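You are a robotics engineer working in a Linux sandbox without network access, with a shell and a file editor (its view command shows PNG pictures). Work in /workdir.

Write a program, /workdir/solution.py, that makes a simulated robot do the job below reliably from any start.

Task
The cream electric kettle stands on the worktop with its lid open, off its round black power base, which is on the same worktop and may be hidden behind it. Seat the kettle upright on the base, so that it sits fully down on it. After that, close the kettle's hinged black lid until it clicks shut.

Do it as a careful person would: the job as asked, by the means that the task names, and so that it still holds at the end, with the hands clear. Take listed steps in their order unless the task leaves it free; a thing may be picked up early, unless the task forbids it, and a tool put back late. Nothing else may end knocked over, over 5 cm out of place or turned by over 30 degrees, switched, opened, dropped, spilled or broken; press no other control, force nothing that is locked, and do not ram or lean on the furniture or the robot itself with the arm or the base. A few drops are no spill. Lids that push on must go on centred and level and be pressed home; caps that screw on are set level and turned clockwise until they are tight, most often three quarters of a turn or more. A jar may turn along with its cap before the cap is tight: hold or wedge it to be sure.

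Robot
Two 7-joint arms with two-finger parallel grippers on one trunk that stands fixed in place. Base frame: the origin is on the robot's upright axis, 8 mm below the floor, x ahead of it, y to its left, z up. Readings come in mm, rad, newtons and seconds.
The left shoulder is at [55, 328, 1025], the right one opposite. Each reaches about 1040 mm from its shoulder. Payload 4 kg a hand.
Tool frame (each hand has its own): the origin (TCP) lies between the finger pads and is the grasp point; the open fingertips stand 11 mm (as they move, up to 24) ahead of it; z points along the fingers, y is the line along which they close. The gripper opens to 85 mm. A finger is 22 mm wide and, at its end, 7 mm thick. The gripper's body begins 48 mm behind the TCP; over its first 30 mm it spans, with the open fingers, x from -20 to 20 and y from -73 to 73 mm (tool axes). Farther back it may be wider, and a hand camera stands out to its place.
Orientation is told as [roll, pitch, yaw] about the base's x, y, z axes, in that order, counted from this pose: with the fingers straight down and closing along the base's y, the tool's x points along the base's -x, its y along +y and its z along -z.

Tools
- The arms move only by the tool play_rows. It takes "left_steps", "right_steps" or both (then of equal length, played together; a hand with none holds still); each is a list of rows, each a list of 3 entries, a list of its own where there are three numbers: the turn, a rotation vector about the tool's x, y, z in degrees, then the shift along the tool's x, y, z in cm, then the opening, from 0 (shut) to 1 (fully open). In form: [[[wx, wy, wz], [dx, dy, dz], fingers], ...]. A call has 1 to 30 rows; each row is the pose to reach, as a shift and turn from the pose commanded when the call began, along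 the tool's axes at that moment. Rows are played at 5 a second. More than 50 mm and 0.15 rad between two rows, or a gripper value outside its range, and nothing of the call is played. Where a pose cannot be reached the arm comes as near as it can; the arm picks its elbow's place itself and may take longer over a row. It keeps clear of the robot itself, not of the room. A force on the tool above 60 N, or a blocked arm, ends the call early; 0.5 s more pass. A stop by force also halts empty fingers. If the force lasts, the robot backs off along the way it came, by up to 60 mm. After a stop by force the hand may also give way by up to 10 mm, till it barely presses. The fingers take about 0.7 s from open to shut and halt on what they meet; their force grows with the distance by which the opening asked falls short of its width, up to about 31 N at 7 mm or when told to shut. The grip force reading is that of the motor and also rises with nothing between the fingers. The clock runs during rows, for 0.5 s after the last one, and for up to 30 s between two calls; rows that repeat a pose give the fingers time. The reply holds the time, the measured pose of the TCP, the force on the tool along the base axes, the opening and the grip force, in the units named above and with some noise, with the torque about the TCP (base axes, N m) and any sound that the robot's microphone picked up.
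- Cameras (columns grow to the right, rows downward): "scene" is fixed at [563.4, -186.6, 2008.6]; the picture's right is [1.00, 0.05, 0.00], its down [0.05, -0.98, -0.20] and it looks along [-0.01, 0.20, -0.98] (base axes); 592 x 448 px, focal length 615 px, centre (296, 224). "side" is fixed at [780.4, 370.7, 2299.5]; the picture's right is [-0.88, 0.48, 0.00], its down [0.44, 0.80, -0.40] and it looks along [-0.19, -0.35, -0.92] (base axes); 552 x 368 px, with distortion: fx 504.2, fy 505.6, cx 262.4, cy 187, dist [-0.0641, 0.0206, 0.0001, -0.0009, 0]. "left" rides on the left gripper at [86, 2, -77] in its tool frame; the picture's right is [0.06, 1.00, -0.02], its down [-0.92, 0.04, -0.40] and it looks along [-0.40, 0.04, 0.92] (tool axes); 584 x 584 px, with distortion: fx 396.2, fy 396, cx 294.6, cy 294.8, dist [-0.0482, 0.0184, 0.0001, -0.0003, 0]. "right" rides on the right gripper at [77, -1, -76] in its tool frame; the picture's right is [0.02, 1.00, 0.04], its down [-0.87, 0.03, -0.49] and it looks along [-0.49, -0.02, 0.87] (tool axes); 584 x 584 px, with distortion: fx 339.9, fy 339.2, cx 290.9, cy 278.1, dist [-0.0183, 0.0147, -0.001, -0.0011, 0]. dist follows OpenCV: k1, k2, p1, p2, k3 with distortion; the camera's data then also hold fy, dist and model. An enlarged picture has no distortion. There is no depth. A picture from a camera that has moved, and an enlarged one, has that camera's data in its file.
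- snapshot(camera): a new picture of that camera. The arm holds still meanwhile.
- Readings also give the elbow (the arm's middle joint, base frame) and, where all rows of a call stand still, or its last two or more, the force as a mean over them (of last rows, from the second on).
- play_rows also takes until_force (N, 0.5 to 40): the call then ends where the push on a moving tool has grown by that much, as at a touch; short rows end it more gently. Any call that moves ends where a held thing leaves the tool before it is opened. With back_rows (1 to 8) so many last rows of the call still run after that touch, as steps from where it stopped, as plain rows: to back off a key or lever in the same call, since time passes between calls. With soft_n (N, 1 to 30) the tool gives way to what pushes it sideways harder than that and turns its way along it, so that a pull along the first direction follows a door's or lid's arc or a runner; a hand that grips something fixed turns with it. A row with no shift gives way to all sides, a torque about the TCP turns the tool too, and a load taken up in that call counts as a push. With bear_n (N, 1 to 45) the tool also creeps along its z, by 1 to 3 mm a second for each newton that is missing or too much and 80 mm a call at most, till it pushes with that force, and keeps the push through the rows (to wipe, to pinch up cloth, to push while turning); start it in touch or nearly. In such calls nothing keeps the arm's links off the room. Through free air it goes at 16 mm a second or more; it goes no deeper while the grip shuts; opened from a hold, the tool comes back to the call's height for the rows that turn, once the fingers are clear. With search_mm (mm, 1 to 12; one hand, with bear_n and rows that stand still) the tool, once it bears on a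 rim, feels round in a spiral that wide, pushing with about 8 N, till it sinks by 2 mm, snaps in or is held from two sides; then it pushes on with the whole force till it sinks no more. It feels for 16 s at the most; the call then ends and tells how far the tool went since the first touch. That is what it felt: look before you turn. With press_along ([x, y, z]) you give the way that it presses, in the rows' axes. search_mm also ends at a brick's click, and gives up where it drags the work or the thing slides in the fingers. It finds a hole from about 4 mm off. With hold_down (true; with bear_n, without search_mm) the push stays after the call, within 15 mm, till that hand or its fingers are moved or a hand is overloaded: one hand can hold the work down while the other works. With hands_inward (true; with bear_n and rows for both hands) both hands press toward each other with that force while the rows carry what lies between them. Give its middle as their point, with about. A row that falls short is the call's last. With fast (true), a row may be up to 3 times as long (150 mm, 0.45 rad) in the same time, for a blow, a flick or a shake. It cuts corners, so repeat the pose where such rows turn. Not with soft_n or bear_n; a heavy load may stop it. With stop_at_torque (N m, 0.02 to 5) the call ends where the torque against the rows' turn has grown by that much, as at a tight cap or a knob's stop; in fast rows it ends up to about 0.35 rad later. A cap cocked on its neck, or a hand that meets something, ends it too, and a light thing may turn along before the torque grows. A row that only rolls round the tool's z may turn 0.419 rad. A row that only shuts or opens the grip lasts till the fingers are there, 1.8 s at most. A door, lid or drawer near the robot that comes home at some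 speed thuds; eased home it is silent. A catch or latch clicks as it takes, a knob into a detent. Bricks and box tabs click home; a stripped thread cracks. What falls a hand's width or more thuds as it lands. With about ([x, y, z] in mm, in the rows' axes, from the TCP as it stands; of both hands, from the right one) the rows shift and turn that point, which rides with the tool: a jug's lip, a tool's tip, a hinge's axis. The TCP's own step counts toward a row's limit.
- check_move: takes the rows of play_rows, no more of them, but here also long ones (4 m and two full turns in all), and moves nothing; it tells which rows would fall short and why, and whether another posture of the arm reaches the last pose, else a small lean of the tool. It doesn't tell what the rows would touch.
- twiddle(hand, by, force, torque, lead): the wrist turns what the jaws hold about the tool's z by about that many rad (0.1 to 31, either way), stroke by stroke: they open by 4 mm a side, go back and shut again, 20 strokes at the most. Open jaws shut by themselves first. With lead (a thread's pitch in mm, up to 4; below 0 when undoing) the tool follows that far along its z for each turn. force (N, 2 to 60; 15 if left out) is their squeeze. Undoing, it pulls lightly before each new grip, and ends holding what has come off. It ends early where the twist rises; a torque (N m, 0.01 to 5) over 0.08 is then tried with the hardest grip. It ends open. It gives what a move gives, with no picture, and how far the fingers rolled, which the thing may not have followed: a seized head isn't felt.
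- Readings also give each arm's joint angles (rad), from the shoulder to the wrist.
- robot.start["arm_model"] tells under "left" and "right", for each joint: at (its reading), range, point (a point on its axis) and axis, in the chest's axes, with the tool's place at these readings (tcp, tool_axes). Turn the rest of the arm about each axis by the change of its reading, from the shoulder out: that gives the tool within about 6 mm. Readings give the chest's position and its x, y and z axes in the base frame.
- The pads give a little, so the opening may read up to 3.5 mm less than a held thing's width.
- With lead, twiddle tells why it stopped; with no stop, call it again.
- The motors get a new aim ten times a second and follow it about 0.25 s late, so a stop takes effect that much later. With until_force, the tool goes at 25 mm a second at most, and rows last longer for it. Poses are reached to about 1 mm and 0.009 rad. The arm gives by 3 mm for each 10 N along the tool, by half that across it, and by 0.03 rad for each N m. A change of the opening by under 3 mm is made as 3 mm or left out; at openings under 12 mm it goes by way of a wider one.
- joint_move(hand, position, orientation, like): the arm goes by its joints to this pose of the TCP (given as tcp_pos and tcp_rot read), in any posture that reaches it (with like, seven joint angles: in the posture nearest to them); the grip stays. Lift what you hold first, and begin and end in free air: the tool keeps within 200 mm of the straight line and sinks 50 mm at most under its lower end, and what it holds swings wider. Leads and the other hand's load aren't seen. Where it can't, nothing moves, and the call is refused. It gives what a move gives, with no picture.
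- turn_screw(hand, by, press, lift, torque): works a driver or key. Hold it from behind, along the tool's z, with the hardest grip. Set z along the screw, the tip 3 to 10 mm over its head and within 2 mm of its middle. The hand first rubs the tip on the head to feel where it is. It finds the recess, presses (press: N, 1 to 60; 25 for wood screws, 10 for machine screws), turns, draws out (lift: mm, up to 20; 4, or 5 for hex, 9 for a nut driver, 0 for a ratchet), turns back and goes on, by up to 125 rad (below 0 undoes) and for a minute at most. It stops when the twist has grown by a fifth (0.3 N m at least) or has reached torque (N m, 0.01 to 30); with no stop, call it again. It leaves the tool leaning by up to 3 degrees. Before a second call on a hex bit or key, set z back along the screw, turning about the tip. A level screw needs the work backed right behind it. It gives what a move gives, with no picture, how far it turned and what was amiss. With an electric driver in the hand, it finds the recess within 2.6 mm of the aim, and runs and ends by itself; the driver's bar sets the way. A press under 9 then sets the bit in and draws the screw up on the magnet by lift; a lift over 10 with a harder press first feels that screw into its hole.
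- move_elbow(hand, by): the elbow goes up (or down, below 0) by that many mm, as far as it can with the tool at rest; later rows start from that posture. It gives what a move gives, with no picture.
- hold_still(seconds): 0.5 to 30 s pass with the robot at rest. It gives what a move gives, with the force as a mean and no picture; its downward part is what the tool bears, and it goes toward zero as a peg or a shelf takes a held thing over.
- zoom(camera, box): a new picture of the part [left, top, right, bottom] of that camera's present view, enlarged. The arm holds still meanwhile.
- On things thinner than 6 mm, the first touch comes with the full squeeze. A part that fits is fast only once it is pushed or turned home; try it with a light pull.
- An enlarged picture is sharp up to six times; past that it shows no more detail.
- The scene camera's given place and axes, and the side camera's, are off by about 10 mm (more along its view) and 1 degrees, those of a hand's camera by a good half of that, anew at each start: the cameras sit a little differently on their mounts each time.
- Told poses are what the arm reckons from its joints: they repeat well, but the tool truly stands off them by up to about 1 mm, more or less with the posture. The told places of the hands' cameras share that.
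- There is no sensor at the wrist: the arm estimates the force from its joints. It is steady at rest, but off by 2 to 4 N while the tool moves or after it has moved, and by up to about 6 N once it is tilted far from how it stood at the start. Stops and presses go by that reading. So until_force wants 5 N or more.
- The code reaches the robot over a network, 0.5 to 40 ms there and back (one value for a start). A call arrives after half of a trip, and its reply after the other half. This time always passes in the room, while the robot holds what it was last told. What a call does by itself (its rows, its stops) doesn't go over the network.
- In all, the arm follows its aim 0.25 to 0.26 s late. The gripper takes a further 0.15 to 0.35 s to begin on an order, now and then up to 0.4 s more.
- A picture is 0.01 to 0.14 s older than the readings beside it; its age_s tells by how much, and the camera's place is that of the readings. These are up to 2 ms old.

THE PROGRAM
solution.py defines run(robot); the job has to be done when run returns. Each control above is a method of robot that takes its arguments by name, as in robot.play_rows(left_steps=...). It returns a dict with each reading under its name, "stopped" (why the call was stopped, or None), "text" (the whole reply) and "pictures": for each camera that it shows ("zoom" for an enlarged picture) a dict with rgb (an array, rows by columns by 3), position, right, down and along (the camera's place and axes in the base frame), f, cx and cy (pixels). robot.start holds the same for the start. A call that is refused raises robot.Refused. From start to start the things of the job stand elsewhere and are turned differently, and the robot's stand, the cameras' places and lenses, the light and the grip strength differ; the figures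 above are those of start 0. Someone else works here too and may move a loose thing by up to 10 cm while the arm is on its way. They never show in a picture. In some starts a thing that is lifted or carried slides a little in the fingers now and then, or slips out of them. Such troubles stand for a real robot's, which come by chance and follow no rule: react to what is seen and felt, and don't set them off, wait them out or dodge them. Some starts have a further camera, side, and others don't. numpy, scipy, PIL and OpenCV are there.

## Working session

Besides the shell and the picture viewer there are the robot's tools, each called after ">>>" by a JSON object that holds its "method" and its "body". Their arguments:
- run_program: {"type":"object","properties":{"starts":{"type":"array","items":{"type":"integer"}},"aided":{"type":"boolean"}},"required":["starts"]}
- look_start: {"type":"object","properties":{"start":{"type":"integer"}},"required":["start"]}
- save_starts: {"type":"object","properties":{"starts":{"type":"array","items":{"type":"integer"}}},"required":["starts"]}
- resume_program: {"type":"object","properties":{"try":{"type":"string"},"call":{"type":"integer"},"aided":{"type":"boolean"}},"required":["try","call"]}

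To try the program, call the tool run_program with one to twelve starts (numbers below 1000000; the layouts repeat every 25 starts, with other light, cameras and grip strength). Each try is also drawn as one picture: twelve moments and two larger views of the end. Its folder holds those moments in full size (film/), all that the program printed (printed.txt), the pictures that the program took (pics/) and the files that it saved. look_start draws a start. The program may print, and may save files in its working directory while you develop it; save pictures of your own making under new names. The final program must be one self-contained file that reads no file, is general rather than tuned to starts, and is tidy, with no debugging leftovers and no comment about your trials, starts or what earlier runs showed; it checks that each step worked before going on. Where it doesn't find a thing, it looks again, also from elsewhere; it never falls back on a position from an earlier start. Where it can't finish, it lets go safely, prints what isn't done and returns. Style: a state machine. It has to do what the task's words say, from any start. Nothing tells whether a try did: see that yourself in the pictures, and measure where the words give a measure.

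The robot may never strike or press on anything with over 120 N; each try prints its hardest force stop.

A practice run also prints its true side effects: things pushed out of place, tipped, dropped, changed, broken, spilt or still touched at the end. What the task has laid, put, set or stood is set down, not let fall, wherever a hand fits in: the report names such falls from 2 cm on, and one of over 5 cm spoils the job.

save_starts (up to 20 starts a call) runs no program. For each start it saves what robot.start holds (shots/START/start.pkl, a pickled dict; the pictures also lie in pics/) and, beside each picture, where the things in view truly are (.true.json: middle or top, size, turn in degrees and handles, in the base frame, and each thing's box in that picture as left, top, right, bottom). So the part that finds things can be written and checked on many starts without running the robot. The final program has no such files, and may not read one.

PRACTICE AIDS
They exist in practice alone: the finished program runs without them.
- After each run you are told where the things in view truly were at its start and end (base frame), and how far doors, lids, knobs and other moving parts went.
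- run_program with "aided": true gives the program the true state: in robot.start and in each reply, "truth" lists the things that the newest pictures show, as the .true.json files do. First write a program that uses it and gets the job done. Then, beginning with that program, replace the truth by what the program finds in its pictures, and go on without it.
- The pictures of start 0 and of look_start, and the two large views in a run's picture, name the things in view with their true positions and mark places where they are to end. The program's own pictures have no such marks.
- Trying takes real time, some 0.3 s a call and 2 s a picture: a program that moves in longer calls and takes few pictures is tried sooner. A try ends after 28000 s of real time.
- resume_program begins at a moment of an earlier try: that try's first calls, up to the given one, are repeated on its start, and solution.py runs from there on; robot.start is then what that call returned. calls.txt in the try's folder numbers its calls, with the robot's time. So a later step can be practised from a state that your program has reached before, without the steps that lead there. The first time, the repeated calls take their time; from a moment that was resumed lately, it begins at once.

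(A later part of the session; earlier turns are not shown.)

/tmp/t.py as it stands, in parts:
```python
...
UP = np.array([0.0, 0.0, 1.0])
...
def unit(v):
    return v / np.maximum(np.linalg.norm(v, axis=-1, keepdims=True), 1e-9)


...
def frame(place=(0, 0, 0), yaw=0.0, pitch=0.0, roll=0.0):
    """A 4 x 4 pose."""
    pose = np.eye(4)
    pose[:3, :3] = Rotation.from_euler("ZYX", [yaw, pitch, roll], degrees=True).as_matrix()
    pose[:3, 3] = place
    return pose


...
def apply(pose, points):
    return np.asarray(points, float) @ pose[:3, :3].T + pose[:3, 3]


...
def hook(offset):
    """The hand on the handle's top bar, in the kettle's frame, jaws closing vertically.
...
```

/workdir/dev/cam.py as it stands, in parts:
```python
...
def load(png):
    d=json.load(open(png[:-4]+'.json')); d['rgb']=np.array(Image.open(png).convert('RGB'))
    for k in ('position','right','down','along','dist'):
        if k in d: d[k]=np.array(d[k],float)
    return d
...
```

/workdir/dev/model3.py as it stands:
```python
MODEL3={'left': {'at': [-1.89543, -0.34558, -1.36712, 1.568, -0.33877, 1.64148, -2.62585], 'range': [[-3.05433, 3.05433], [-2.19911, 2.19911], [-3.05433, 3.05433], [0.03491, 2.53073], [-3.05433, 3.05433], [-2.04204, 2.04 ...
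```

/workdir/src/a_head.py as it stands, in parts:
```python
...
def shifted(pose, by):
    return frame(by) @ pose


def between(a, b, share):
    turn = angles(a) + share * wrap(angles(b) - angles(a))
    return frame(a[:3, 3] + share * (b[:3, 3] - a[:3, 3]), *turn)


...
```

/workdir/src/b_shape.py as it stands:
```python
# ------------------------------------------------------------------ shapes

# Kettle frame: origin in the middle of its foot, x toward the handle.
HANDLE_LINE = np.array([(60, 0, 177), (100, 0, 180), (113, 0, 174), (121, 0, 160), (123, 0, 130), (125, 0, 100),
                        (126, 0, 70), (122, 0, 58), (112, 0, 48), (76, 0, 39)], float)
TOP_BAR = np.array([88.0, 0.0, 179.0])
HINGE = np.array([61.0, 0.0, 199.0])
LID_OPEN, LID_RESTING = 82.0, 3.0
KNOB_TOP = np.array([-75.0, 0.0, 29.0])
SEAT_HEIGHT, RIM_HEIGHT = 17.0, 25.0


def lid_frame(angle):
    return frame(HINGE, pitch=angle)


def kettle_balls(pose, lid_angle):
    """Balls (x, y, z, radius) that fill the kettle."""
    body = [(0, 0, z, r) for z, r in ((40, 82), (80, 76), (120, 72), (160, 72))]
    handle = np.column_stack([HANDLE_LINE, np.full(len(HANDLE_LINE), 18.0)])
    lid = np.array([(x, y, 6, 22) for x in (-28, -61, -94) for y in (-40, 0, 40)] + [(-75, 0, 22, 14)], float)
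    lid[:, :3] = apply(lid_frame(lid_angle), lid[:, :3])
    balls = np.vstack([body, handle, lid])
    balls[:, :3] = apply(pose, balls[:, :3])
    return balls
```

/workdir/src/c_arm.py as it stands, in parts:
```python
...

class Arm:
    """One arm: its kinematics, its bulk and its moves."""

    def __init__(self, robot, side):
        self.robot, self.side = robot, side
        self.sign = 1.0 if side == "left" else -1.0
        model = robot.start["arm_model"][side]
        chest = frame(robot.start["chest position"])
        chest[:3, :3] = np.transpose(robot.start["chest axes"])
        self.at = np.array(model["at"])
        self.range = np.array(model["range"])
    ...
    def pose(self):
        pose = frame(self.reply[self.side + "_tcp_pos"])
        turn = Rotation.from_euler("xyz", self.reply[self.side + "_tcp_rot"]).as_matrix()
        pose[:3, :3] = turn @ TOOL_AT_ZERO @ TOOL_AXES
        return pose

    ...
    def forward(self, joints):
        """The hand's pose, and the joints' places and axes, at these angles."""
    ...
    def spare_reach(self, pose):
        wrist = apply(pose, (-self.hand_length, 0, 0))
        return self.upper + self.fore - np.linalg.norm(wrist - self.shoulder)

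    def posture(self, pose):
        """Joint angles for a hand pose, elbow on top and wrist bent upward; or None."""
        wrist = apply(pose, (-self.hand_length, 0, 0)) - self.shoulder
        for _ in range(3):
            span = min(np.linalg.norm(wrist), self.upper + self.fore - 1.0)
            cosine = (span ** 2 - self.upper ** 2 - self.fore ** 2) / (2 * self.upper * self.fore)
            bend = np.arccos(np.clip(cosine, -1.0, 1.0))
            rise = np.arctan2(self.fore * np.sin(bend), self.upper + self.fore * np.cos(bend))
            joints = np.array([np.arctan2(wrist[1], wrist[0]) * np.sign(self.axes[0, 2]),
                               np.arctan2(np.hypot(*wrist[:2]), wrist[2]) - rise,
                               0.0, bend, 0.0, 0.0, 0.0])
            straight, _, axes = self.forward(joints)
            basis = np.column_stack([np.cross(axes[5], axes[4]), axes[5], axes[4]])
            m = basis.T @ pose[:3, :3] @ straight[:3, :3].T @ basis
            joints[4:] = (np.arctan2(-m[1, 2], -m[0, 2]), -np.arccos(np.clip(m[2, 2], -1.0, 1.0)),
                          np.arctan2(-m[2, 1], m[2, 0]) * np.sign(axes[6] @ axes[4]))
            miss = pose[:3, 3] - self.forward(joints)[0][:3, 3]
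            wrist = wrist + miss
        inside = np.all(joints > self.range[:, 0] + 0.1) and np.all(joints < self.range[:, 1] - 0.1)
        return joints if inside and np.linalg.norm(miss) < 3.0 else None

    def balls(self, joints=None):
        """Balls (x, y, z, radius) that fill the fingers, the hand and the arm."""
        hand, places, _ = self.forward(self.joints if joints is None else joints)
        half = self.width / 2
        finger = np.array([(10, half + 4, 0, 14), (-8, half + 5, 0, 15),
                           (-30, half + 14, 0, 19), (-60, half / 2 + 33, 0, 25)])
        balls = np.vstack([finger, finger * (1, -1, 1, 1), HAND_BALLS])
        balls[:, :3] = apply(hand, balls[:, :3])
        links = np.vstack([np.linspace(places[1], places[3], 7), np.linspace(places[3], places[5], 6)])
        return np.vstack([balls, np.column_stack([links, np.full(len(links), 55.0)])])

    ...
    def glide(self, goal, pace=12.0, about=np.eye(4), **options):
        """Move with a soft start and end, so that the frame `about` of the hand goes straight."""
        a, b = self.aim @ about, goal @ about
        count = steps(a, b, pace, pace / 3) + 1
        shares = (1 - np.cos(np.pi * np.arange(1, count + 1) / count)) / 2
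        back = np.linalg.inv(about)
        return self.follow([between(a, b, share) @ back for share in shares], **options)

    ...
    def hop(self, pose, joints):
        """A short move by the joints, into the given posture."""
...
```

```bash
cd /workdir && python3 - <<'E'
import re
s=open('src/c_arm.py').read()
old=s[s.index('    def posture(self, pose):'):s.index('    def balls(self')]
new='''    def posture(self, pose, swing=0.0):
        """Joint angles for a hand pose, or None; the elbow is on top, or swung aside by `swing`."""
        wrist = apply(pose, (-self.hand_length, 0, 0)) - self.shoulder
        for _ in range(3):
            span = min(np.linalg.norm(wrist), self.upper + self.fore - 1.0)
            cosine = (span ** 2 - self.upper ** 2 - self.fore ** 2) / (2 * self.upper * self.fore)
            bend = np.arccos(np.clip(cosine, -1.0, 1.0))
            rise = np.arctan2(self.fore * np.sin(bend), self.upper + self.fore * np.cos(bend))
            bearing, stoop = np.arctan2(wrist[1], wrist[0]), np.arctan2(np.hypot(*wrist[:2]), wrist[2]) - rise
            upper = Rotation.from_rotvec(np.radians(swing) * unit(wrist)) * Rotation.from_euler("ZY", [bearing, stoop])
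            joints = np.array([*ball_joint(upper.as_matrix(), np.sign(stoop)), bend, 0.0, 0.0, 0.0])
            joints[2] *= np.sign(self.axes[2] @ (self.points[3] - self.shoulder))
            straight, _, axes = self.forward(joints)
            basis = np.column_stack([np.cross(axes[5], axes[4]), axes[5], axes[4]])
            joints[4:] = ball_joint(basis.T @ pose[:3, :3] @ straight[:3, :3].T @ basis, -1.0)
            joints[6] *= np.sign(axes[6] @ axes[4])
            miss = pose[:3, 3] - self.forward(joints)[0][:3, 3]
            wrist = wrist + miss
        inside = np.all(joints > self.range[:, 0] + 0.1) and np.all(joints < self.range[:, 1] - 0.1)
        return joints if inside and np.linalg.norm(miss) < 3.0 else None

    def shoulder_torque(self, joints, kettle):
        """What the shoulder's motor bears (N m) in this posture, with the kettle at that place."""
        hand, places, axes = self.forward(joints)
        levers = np.array([places[3], places[5], hand[:3, 3], kettle]) - places[1]
        return abs(np.cross(WEIGHTS @ levers, UP) @ axes[1]) / 1000.0

'''
s=s.replace(old,new)
s=s.replace('''

class Arm:''','''WEIGHTS = np.array([19.4, 19.6, 11.7, 9.3])  # N, lumped at elbow, wrist, TCP and kettle


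def ball_joint(turn, sign):
    """A rotation as three turns about z, y and z; the middle one has the given sign."""
    return (np.arctan2(sign * turn[1, 2], sign * turn[0, 2]), sign * np.arccos(np.clip(turn[2, 2], -1.0, 1.0)),
            np.arctan2(sign * turn[2, 1], -sign * turn[2, 0]))


class Arm:''',1)
open('src/c_arm.py','w').write(s)
E
sed -n 1,25p src/c_arm.py
cat > dev/t_torque.py <<'E'
import pickle,types,json,glob
exec(''.join(open('/workdir/src/%s.py'%n).read() for n in ('a_head','b_shape','c_arm','e_plan')))
R=types.SimpleNamespace(start=pickle.load(open('/workdir/shots/3/start.pkl','rb')))
A=Arm(R,'right'); L=Arm(R,'left')
g=hook(85)
for q in ([0.576, 0.855, 0.19, 1.288, -0.548, -0.585, 1.892],[0.559, 0.885, 0.197, 1.22, -0.548, -0.545, 1.895],[0.541, 0.916, 0.206, 1.152, -0.552, -0.503, 1.897],[0.473, 1.0, 0.157, 1.023, -0.492, -0.469, 1.885]):
    q=np.array(q);h=A.forward(q)[0]; print(A.shoulder_torque(q,(h@np.linalg.inv(g))[:3,3]))
for base in ([978,-108,939],[943,23,952],[911,-56,958],[870,13,944]):
  print(base)
  for B in (A,L):
    for sw in (0,-45,45,-70,70,-90,90):
        res=[]
        for off in (70,-70,85,-85):
            for yaw in range(75,286,5):
                k=frame(base,yaw); p=k@hook(off)
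                if B.spare_reach(p)<20: continue
                q=B.posture(p,sw)
                if q is not None: res.append((round(B.shoulder_torque(q,k[:3,3]),2),off,yaw,q.round(2).tolist(),B.forward(q)[1][[3,5]].round().tolist()))
        if res: print(B.side,sw,min(res))
E
python3 dev/t_torque.py
```

```text
# -------------------------------------------------------------------- arms

# Hand poses have x along the fingers, y across the jaws and z toward the camera.
TOOL_AXES = np.array([[0.0, 0.0, 1.0], [0.0, -1.0, 0.0], [1.0, 0.0, 0.0]])
TOOL_AT_ZERO = np.diag([-1.0, 1.0, -1.0])
FULL_OPENING = 85.0
HAND_BALLS = np.array([
    (-70, 0, 0, 26), (-105, 0, 0, 42), (-155, 0, 0, 48), (-205, 0, 0, 48), (-255, 0, 0, 50),
    (-309, 0, 0, 58), (-120, 0, -50, 26), (-165, 22, 58, 30), (-165, -22, 58, 30),
    (-85, 0, 86, 28)], float)
WEIGHTS = np.array([19.4, 19.6, 11.7, 9.3])  # N, lumped at elbow, wrist, TCP and kettle


def ball_joint(turn, sign):
    """A rotation as three turns about z, y and z; the middle one has the given sign."""
    return (np.arctan2(sign * turn[1, 2], sign * turn[0, 2]), sign * np.arccos(np.clip(turn[2, 2], -1.0, 1.0)),
            np.arctan2(sign * turn[2, 1], -sign * turn[2, 0]))


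class Arm:
    """One arm: its kinematics, its bulk and its moves."""

    def __init__(self, robot, side):
        self.robot, self.side = robot, side
        self.sign = 1.0 if side == "left" else -1.0
35.41786329706455
36.22150327483089
36.989875154306766
38.787871934162126
[978, -108, 939]
right 0 (np.float64(37.04), -70, 245, [0.29, 0.89, -0.0, 1.25, -0.63, -0.67, -1.05], [[376.0, -242.0, 1288.0], [627.0, -160.0, 1118.0]])
right -45 (np.float64(34.07), -70, 240, [0.76, 1.06, 0.93, 1.24, -0.82, -0.34, -1.58], [[333.0, -82.0, 1228.0], [624.0, -130.0, 1118.0]])
right 45 (np.float64(34.53), 70, 150, [-0.27, 1.1, -0.9, 1.17, 1.13, -0.35, 1.3], [[418.0, -438.0, 1219.0], [661.0, -266.0, 1118.0]])
right -70 (np.float64(32.93), -70, 235, [0.89, 1.25, 1.34, 1.2, -1.32, -0.09, -1.45], [[320.0, -24.0, 1150.0], [624.0, -99.0, 1118.0]])
right 70 (np.float64(33.75), 70, 150, [-0.36, 1.29, -1.32, 1.16, 0.78, -0.12, 2.0], [[433.0, -481.0, 1146.0], [661.0, -266.0, 1118.0]])
right -90 (np.float64(32.87), -70, 235, [0.91, 1.42, 1.65, 1.19, 1.43, -0.14, 1.82], [[325.0, -8.0, 1083.0], [624.0, -98.0, 1118.0]])
right 90 (np.float64(33.89), 70, 150, [-0.37, 1.46, -1.63, 1.17, -0.84, -0.15, -2.38], [[445.0, -491.0, 1080.0], [661.0, -266.0, 1118.0]])
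[943, 23, 952]
right 0 (np.float64(37.28), 70, 150, [0.33, 0.89, 0.0, 1.21, 0.65, -0.63, 1.02], [[371.0, -229.0, 1290.0], [626.0, -135.0, 1131.0]])
right -45 (np.float64(34.44), -70, 245, [0.91, 1.06, 0.92, 1.17, -1.2, -0.32, -1.2], [[293.0, -44.0, 1227.0], [592.0, -29.0, 1131.0]])
right 45 (np.float64(34.92), 70, 155, [-0.1, 1.09, -0.91, 1.16, 0.89, -0.32, 1.51], [[428.0, -374.0, 1225.0], [641.0, -162.0, 1131.0]])
right -70 (np.float64(33.35), -70, 245, [1.01, 1.24, 1.35, 1.17, -0.78, -0.07, -1.97], [[281.0, 3.0, 1157.0], [592.0, -30.0, 1131.0]])
right 70 (np.float64(34.23), 70, 155, [-0.18, 1.28, -1.33, 1.15, 0.23, -0.16, 2.53], [[452.0, -413.0, 1153.0], [641.0, -162.0, 1131.0]])
right -90 (np.float64(33.34), -70, 245, [1.03, 1.4, 1.66, 1.17, 1.24, -0.17, 2.02], [[285.0, 20.0, 1090.0], [593.0, -29.0, 1131.0]])
right 90 (np.float64(34.39), 70, 160, [-0.22, 1.44, -1.64, 1.1, -1.46, -0.12, -1.77], [[464.0, -431.0, 1087.0], [658.0, -188.0, 1131.0]])
[911, -56, 958]
right 0 (np.float64(34.28), 70, 150, [0.21, 0.78, -0.0, 1.44, 0.72, -0.78, 1.01], [[349.0, -273.0, 1325.0], [594.0, -214.0, 1137.0]])
right -45 (np.float64(30.34), -70, 240, [0.96, 0.98, 0.99, 1.41, -0.97, -0.38, -1.44], [[268.0, -46.0, 1256.0], [557.0, -78.0, 1137.0]])
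right 45 (np.float64(30.94), 70, 155, [-0.3, 1.02, -0.96, 1.37, 0.96, -0.39, 1.47], [[396.0, -443.0, 1251.0], [609.0, -241.0, 1137.0]])
right -70 (np.float64(29.19), -70, 240, [1.07, 1.19, 1.4, 1.42, -0.28, -0.16, -2.45], [[258.0, 11.0, 1174.0], [557.0, -78.0, 1137.0]])
right 70 (np.float64(30.18), 70, 155, [-0.39, 1.24, -1.37, 1.37, 0.36, -0.18, 2.4], [[421.0, -491.0, 1169.0], [609.0, -241.0, 1137.0]])
right -90 (np.float64(29.36), -70, 240, [1.08, 1.38, 1.7, 1.42, 0.85, -0.24, 2.45], [[265.0, 31.0, 1096.0], [557.0, -77.0, 1137.0]])
right 90 (np.float64(30.52), 70, 155, [-0.4, 1.42, -1.67, 1.37, -0.65, -0.24, -2.6], [[438.0, -502.0, 1093.0], [609.0, -241.0, 1137.0]])
[870, 13, 944]
right 0 (np.float64(33.66), 70, 155, [0.3, 0.77, -0.0, 1.51, 0.68, -0.83, 1.07], [[341.0, -249.0, 1327.0], [568.0, -172.0, 1123.0]])
right -45 (np.float64(29.49), -70, 245, [1.08, 0.98, 0.99, 1.48, -0.9, -0.42, -1.53], [[235.0, -24.0, 1255.0], [519.0, -40.0, 1123.0]])
right 45 (np.float64(30.1), 70, 160, [-0.24, 1.02, -0.96, 1.45, 0.88, -0.43, 1.57], [[404.0, -421.0, 1250.0], [585.0, -198.0, 1123.0]])
right -70 (np.float64(28.27), -70, 245, [1.19, 1.2, 1.4, 1.49, -0.3, -0.2, -2.45], [[217.0, 33.0, 1169.0], [520.0, -39.0, 1123.0]])
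right 70 (np.float64(29.27), 70, 160, [-0.33, 1.25, -1.37, 1.44, 0.35, -0.23, 2.43], [[432.0, -469.0, 1164.0], [585.0, -198.0, 1123.0]])
right -90 (np.float64(28.41), -70, 245, [1.2, 1.4, 1.69, 1.49, 0.69, -0.25, 2.6], [[221.0, 54.0, 1089.0], [520.0, -39.0, 1123.0]])
right 90 (np.float64(29.58), 70, 160, [-0.34, 1.44, -1.66, 1.44, -0.5, -0.27, -2.74], [[449.0, -479.0, 1085.0], [585.0, -198.0, 1123.0]])
```

```bash
cd /workdir && cat > dev/e4.py <<'E'
def run(robot):
    if 'arm_model' not in robot.start: robot.start['arm_model']=MODEL3; print('no model')
    A=Arm(robot,'right'); A.opening=0; g=hook(85)
    a=A.aim.copy(); b=shifted(a,(338,-47,15))
    def show(tag,L):
        q=np.array(L['right_joint angles']);h=A.forward(q)[0]
        print(tag,L['t'],L['right_tcp_pos'],A.aim[:3,3].round(1),L['right_wrist_force'],q,L['right_elbow'],L['stopped'],round(A.shoulder_torque(q,(h@np.linalg.inv(g))[:3,3]),2))
    A.glide(between(a,b,0.6),10); show('mid',A.reply)
    for sw in (-20,-32,-45):
        A.hop(A.aim,A.posture(A.aim,sw)); show(sw,A.reply)
    print([x for x in robot.snapshot(camera='side')['truth'] if x['name'] in('kettle','kettle lid')])
    for u in (0.8,0.9,0.95,1,1.03,1.06,1.09):
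        A.glide(between(a,b,u),10); show(u,A.reply)
        show('   ',robot.hold_still(seconds=1.5))
    for c in ('scene','side','left'): robot.snapshot(camera=c)
E
cat src/a_head.py src/b_shape.py src/c_arm.py dev/model3.py dev/e4.py > solution.py
```

```text
(no output)
```

>>> {"method": "resume_program", "body": {"try": "006_start3", "call": 88, "aided": true}}

```text
start 3: the program crashed; ended at 143 s after 0 calls; force stops 0; side effects: kettle is still touched; picture: runs/008_start3/film.png
truly, at the start (base frame, mm): kettle middle [672.0, -66.0, 998.0], turned -5.0 degrees; kettle base top [978.0, -108.0, 917.0], turned 71.0 degrees; kettle lid middle [693.0, -67.0, 1157.0], turned to 82.0 degrees (shut 0.0, open 82.0); towel warmer door middle [658.0, -477.0, 1099.0], turned to 0.0 degrees (shut 0.0, open 110.0); sponge middle [622.0, 172.0, 917.0]; kettle switch middle [687.0, -164.0, 922.0], turned to -0.0 degrees (shut 0.0, open 14.0); towel warmer switch middle [642.0, -625.0, 934.0], turned to -7.0 degrees (shut -7.0, open 7.0)
truly, at the end (base frame, mm): kettle middle [631.0, -31.0, 1037.0], turned 104.0 degrees; kettle base top [978.0, -108.0, 917.0], turned 71.0 degrees; kettle lid middle [625.0, -9.0, 1196.0], turned to 81.8 degrees (shut 0.0, open 82.0); kettle switch middle [719.0, 14.0, 961.0], turned to 0.0 degrees (shut 0.0, open 14.0); sponge middle [622.0, 172.0, 917.0]; soap dispenser pump middle [1029.0, 112.0, 1057.0], slid to -0.0 (shut 0.0, open 13.0); kettle base cord middle [1013.0, 11.0, 941.0]; kettle base middle [978.0, -108.0, 912.0], turned -19.0 degrees
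truly, parts that move: kettle lid turns from 0 (shut) to 82 (open) degrees: 82 at the start, 81.8 to 82 on the way, 81.8 at the end; towel warmer door turns from 0 (shut) to 110 (open) degrees: 0 at the start, 0 to 0 on the way, 0 at the end; kettle switch turns from 0 (shut) to 14 (open) degrees: -0 at the start, -0 to -0 on the way, 0 at the end; towel warmer switch turns from -7 (shut) to 7 (open) degrees: -7 at the start, -7 to -7 on the way, -7 at the end; soap dispenser pump slides from 0 (shut) to 13 (open) mm: -0 at the start, -0 to -0 on the way, -0 at the end
Traceback (most recent call last):
  File "solution.py", line 264, in run
    A=Arm(robot,'right'); A.opening=0; g=hook(85)
                                         ^^^^
NameError: name 'hook' is not defined
```

```bash
cd /workdir && cat runs/008_start3/printed.txt | cut -c1-420
```

```text
Traceback (most recent call last):
  File "solution.py", line 264, in run
    A=Arm(robot,'right'); A.opening=0; g=hook(85)
                                         ^^^^
NameError: name 'hook' is not defined
```

```bash
cd /workdir && cat src/a_head.py src/b_shape.py src/c_arm.py src/e_plan.py dev/model3.py dev/e4.py > solution.py
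```

```text
(no output)
```

>>> {"method": "resume_program", "body": {"try": "006_start3", "call": 88, "aided": true}}

```text
start 3: the program ran to its end; ended at 181 s after 22 calls; force stops 0; side effects: kettle is still touched; picture: runs/009_start3/film.png
truly, at the start (base frame, mm): kettle middle [672.0, -66.0, 998.0], turned -5.0 degrees; kettle base top [978.0, -108.0, 917.0], turned 71.0 degrees; kettle lid middle [693.0, -67.0, 1157.0], turned to 82.0 degrees (shut 0.0, open 82.0); towel warmer door middle [658.0, -477.0, 1099.0], turned to 0.0 degrees (shut 0.0, open 110.0); sponge middle [622.0, 172.0, 917.0]; kettle switch middle [687.0, -164.0, 922.0], turned to -0.0 degrees (shut 0.0, open 14.0); towel warmer switch middle [642.0, -625.0, 934.0], turned to -7.0 degrees (shut -7.0, open 7.0)
truly, at the end (base frame, mm): kettle middle [997.0, -84.0, 1024.0], turned 103.0 degrees; kettle lid middle [999.0, -56.0, 1182.0], turned to 81.9 degrees (shut 0.0, open 82.0); kettle base plug middle [1104.0, 8.0, 1050.0], turned -96.0 degrees; soap dispenser pump middle [1029.0, 112.0, 1057.0], slid to -0.0 (shut 0.0, open 13.0); kettle base cord middle [1013.0, 10.0, 941.0]; kettle switch middle [1081.0, -42.0, 942.0], turned to 0.0 degrees (shut 0.0, open 14.0); soap dispenser middle [1024.0, 104.0, 968.0], turned -121.0 degrees; kettle base middle [978.0, -108.0, 912.0], turned -20.0 degrees; towel warmer plug middle [1077.0, -240.0, 1050.0], turned -96.0 degrees; towel warmer cord middle [1019.0, -259.0, 929.0]; sponge middle [622.0, 172.0, 917.0]
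truly, parts that move: kettle lid turns from 0 (shut) to 82 (open) degrees: 82 at the start, 81.8 to 82 on the way, 81.9 at the end; towel warmer door turns from 0 (shut) to 110 (open) degrees: 0 at the start, 0 to 0 on the way, 0 at the end; kettle switch turns from 0 (shut) to 14 (open) degrees: -0 at the start, -0 to 0.1 on the way, 0 at the end; towel warmer switch turns from -7 (shut) to 7 (open) degrees: -7 at the start, -7 to -7 on the way, -7 at the end; soap dispenser pump slides from 0 (shut) to 13 (open) mm: -0 at the start, -0 to -0 on the way, -0 at the end
]
0.8 156.3 [883.0, -15.0, 1129.0] [ 882.9  -14.5 1129.7] [1.0, 0.0, -10.7] [ 0.925  1.014  0.949  1.309 -0.241 -0.403  1.03 ] [282.9, -46.7, 1243.0] None 32.49
    158.3 [883.0, -15.0, 1129.3] [ 882.9  -14.5 1129.7] [1.1, -0.1, -10.7] [ 0.925  1.014  0.951  1.311 -0.241 -0.403  1.03 ] [282.9, -46.7, 1243.0] None 32.44
0.9 160.5 [916.7, -18.5, 1131.4] [ 916.7  -19.2 1131.2] [0.7, -0.5, -13.4] [ 0.843  1.054  0.925  1.169 -0.225 -0.34   1.016] [311.0, -60.1, 1228.0] None 34.62
    162.6 [916.3, -19.0, 1131.2] [ 916.7  -19.2 1131.2] [0.4, 0.2, -14.1] [ 0.843  1.052  0.925  1.171 -0.223 -0.342  1.014] [311.0, -61.2, 1229.1] None 34.59
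0.95 163.7 [933.7, -21.3, 1132.1] [ 933.6  -21.5 1132. ] [2.2, 2.9, -10.7] [ 0.799  1.075  0.913  1.094 -0.216 -0.307  1.007] [325.0, -68.1, 1221.1] None 35.69
    165.7 [933.6, -21.2, 1132.1] [ 933.6  -21.5 1132. ] [2.3, 2.7, -10.9] [ 0.801  1.075  0.913  1.094 -0.216 -0.307  1.009] [325.0, -68.1, 1221.1] None 35.69
1 167.6 [950.9, -22.6, 1126.9] [ 950.5  -23.9 1132.7] [1.5, -0.1, -11.6] [ 0.757  1.105  0.899  1.012 -0.204 -0.264  1.002] [340.1, -76.0, 1210.0] None 36.81
    169.6 [951.2, -23.0, 1124.6] [ 950.5  -23.9 1132.7] [1.5, -0.2, -11.6] [ 0.756  1.107  0.899  1.012 -0.204 -0.264  1.002] [341.1, -75.9, 1208.9] None 36.83
1.03 171.2 [963.2, -23.0, 1095.6] [ 963.2  -23.  1095.6] [1.8, -0.2, -9.7] [ 0.73   1.159  0.894  0.965 -0.204 -0.255  0.995] [353.9, -78.1, 1189.1] stopped in row 3 (right hand): the arm was blocked; the commanded pose is now the measured one 37.67
    173.2 [963.0, -22.7, 1095.6] [ 963.2  -23.  1095.6] [2.2, -0.2, -10.0] [ 0.731  1.159  0.895  0.965 -0.206 -0.251  0.997] [354.0, -76.9, 1189.0] None 37.65
1.06 175.2 [972.9, -23.1, 1099.0] [ 972.9  -23.1 1099. ] [0.0, 1.4, -8.2] [ 0.714  1.173  0.909  0.899 -0.208 -0.188  0.988] [360.0, -81.2, 1182.9] stopped in row 5 (right hand): the arm was blocked; the commanded pose is now the measured one 38.2
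    177.2 [973.0, -23.4, 1099.3] [ 972.9  -23.1 1099. ] [0.4, 1.5, -8.3] [ 0.712  1.173  0.908  0.899 -0.208 -0.188  0.986] [360.0, -81.2, 1182.9] None 38.2
1.09 179.2 [983.0, -27.7, 1103.1] [ 983.   -27.7 1103.1] [-2.3, 2.3, -8.5] [ 0.677  1.182  0.888  0.853 -0.183 -0.19   0.976] [369.9, -91.0, 1180.1] stopped in row 5 (right hand): the arm was blocked; the commanded pose is now the measured one 38.86
    181.2 [982.9, -27.5, 1103.0] [ 983.   -27.7 1103.1] [0.5, 2.5, -9.9] [ 0.677  1.182  0.888  0.853 -0.183 -0.188  0.976] [369.9, -91.0, 1180.1] None 38.85
```

```bash
cd /workdir && cat runs/009_start3/printed.txt | cut -c1-420
```

```text
mid 148.4 [815.7, -4.2, 1126.8] [ 815.3   -5.1 1126.7] [1.9, 0.3, -11.7] [ 0.653  0.756  0.169  1.522 -0.571 -0.733  1.892] [293.0, -158.9, 1330.2] None 32.39
-20 150.2 [814.8, -4.6, 1127.1] [ 815.3   -5.1 1126.7] [0.0, 1.6, -12.2] [ 0.846  0.792  0.501  1.532 -0.531 -0.639  1.646] [264.9, -107.8, 1318.0] None 30.96
-32 151.6 [814.8, -4.8, 1126.9] [ 815.3   -5.1 1126.7] [1.2, 3.0, -10.7] [ 0.981  0.855  0.757  1.539 -0.44  -0.56   1.391] [244.0, -68.2, 1298.0] None 29.62
-45 154.0 [815.2, -5.0, 1127.3] [ 815.3   -5.1 1126.7] [2.0, 0.2, -10.2] [ 1.093  0.951  1.009  1.543 -0.293 -0.494  1.063] [227.1, -27.1, 1264.8] None 28.36
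[{'name': 'kettle', 'centre': [833.0, -59.0, 1047.0], 'size': [219.0, 156.0, 196.0], 'yaw': 104.0, 'tilt': 0, 'foot_top_z': [948.0, 1146.0], 'handles': [[811.0, 32.0, 1062.0]]}, {'name': 'kettle lid', 'centre': [828.0, -37.0, 1205.0], 'handles': [[823.0, -16.0, 1225.0]], 'moves': 'turns', 'axis': [-0.97, -0.24, 0.0], 'pivot': [826.0, -29.0, 1148.0], 'now': 81.8, 'shut_open': [0.0, 82.0]}]
0.8 156.3 [883.0, -15.0, 1129.0] [ 882.9  -14.5 1129.7] [1.0, 0.0, -10.7] [ 0.925  1.014  0.949  1.309 -0.241 -0.403  1.03 ] [282.9, -46.7, 1243.0] None 32.49
    158.3 [883.0, -15.0, 1129.3] [ 882.9  -14.5 1129.7] [1.1, -0.1, -10.7] [ 0.925  1.014  0.951  1.311 -0.241 -0.403  1.03 ] [282.9, -46.7, 1243.0] None 32.44
0.9 160.5 [916.7, -18.5, 1131.4] [ 916.7  -19.2 1131.2] [0.7, -0.5, -13.4] [ 0.843  1.054  0.925  1.169 -0.225 -0.34   1.016] [311.0, -60.1, 1228.0] None 34.62
    162.6 [916.3, -19.0, 1131.2] [ 916.7  -19.2 1131.2] [0.4, 0.2, -14.1] [ 0.843  1.052  0.925  1.171 -0.223 -0.342  1.014] [311.0, -61.2, 1229.1] None 34.59
0.95 163.7 [933.7, -21.3, 1132.1] [ 933.6  -21.5 1132. ] [2.2, 2.9, -10.7] [ 0.799  1.075  0.913  1.094 -0.216 -0.307  1.007] [325.0, -68.1, 1221.1] None 35.69
    165.7 [933.6, -21.2, 1132.1] [ 933.6  -21.5 1132. ] [2.3, 2.7, -10.9] [ 0.801  1.075  0.913  1.094 -0.216 -0.307  1.009] [325.0, -68.1, 1221.1] None 35.69
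1 167.6 [950.9, -22.6, 1126.9] [ 950.5  -23.9 1132.7] [1.5, -0.1, -11.6] [ 0.757  1.105  0.899  1.012 -0.204 -0.264  1.002] [340.1, -76.0, 1210.0] None 36.81
    169.6 [951.2, -23.0, 1124.6] [ 950.5  -23.9 1132.7] [1.5, -0.2, -11.6] [ 0.756  1.107  0.899  1.012 -0.204 -0.264  1.002] [341.1, -75.9, 1208.9] None 36.83
1.03 171.2 [963.2, -23.0, 1095.6] [ 963.2  -23.  1095.6] [1.8, -0.2, -9.7] [ 0.73   1.159  0.894  0.965 -0.204 -0.255  0.995] [353.9, -78.1, 1189.1] stopped in row 3 (right hand): the arm was blocked; the commanded pose is now the measured one 37.67
    173.2 [963.0, -22.7, 1095.6] [ 963.2  -23.  1095.6] [2.2, -0.2, -10.0] [ 0.731  1.159  0.895  0.965 -0.206 -0.251  0.997] [354.0, -76.9, 1189.0] None 37.65
1.06 175.2 [972.9, -23.1, 1099.0] [ 972.9  -23.1 1099. ] [0.0, 1.4, -8.2] [ 0.714  1.173  0.909  0.899 -0.208 -0.188  0.988] [360.0, -81.2, 1182.9] stopped in row 5 (right hand): the arm was blocked; the commanded pose is now the measured one 38.2
    177.2 [973.0, -23.4, 1099.3] [ 972.9  -23.1 1099. ] [0.4, 1.5, -8.3] [ 0.712  1.173  0.908  0.899 -0.208 -0.188  0.986] [360.0, -81.2, 1182.9] None 38.2
1.09 179.2 [983.0, -27.7, 1103.1] [ 983.   -27.7 1103.1] [-2.3, 2.3, -8.5] [ 0.677  1.182  0.888  0.853 -0.183 -0.19   0.976] [369.9, -91.0, 1180.1] stopped in row 5 (right hand): the arm was blocked; the commanded pose is now the measured one 38.86
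    181.2 [982.9, -27.5, 1103.0] [ 983.   -27.7 1103.1] [0.5, 2.5, -9.9] [ 0.677  1.182  0.888  0.853 -0.183 -0.188  0.976] [369.9, -91.0, 1180.1] None 38.85
```

```bash
cd /workdir && python3 - <<'E'
from PIL import Image
import numpy as np, glob
def crop(f,box,s):
    m=Image.open(f).convert('RGB').crop(box); m=m.resize((int(m.width*s),int(m.height*s)),Image.LANCZOS)
    return Image.fromarray((255*(np.array(m)/255.)**0.5).astype('uint8'))
P='runs/006_start3/pics/'
ims=[crop(P+'019_left.png',(160,290,480,520),2.4),crop(P+'027_left.png',(150,230,460,390),2.4),crop(P+'015_zoom.png',(30,80,450,360),1.8),crop(P+'011_zoom.png',(190,0,480,410),1.4),crop(P+'045_left.png',(0,0,584,584),0.9),crop(P+'019_left.png',(200,110,330,270),3)]
W=Image.new('RGB',(1700,1130))
for m,p in zip(ims,[(0,0),(780,0),(0,560),(760,540),(1170,600),(1300,130)]): W.paste(m,p) if p!=(1300,130) else None
W.save('pics/m.png')
E
```

```text
(no output)
```

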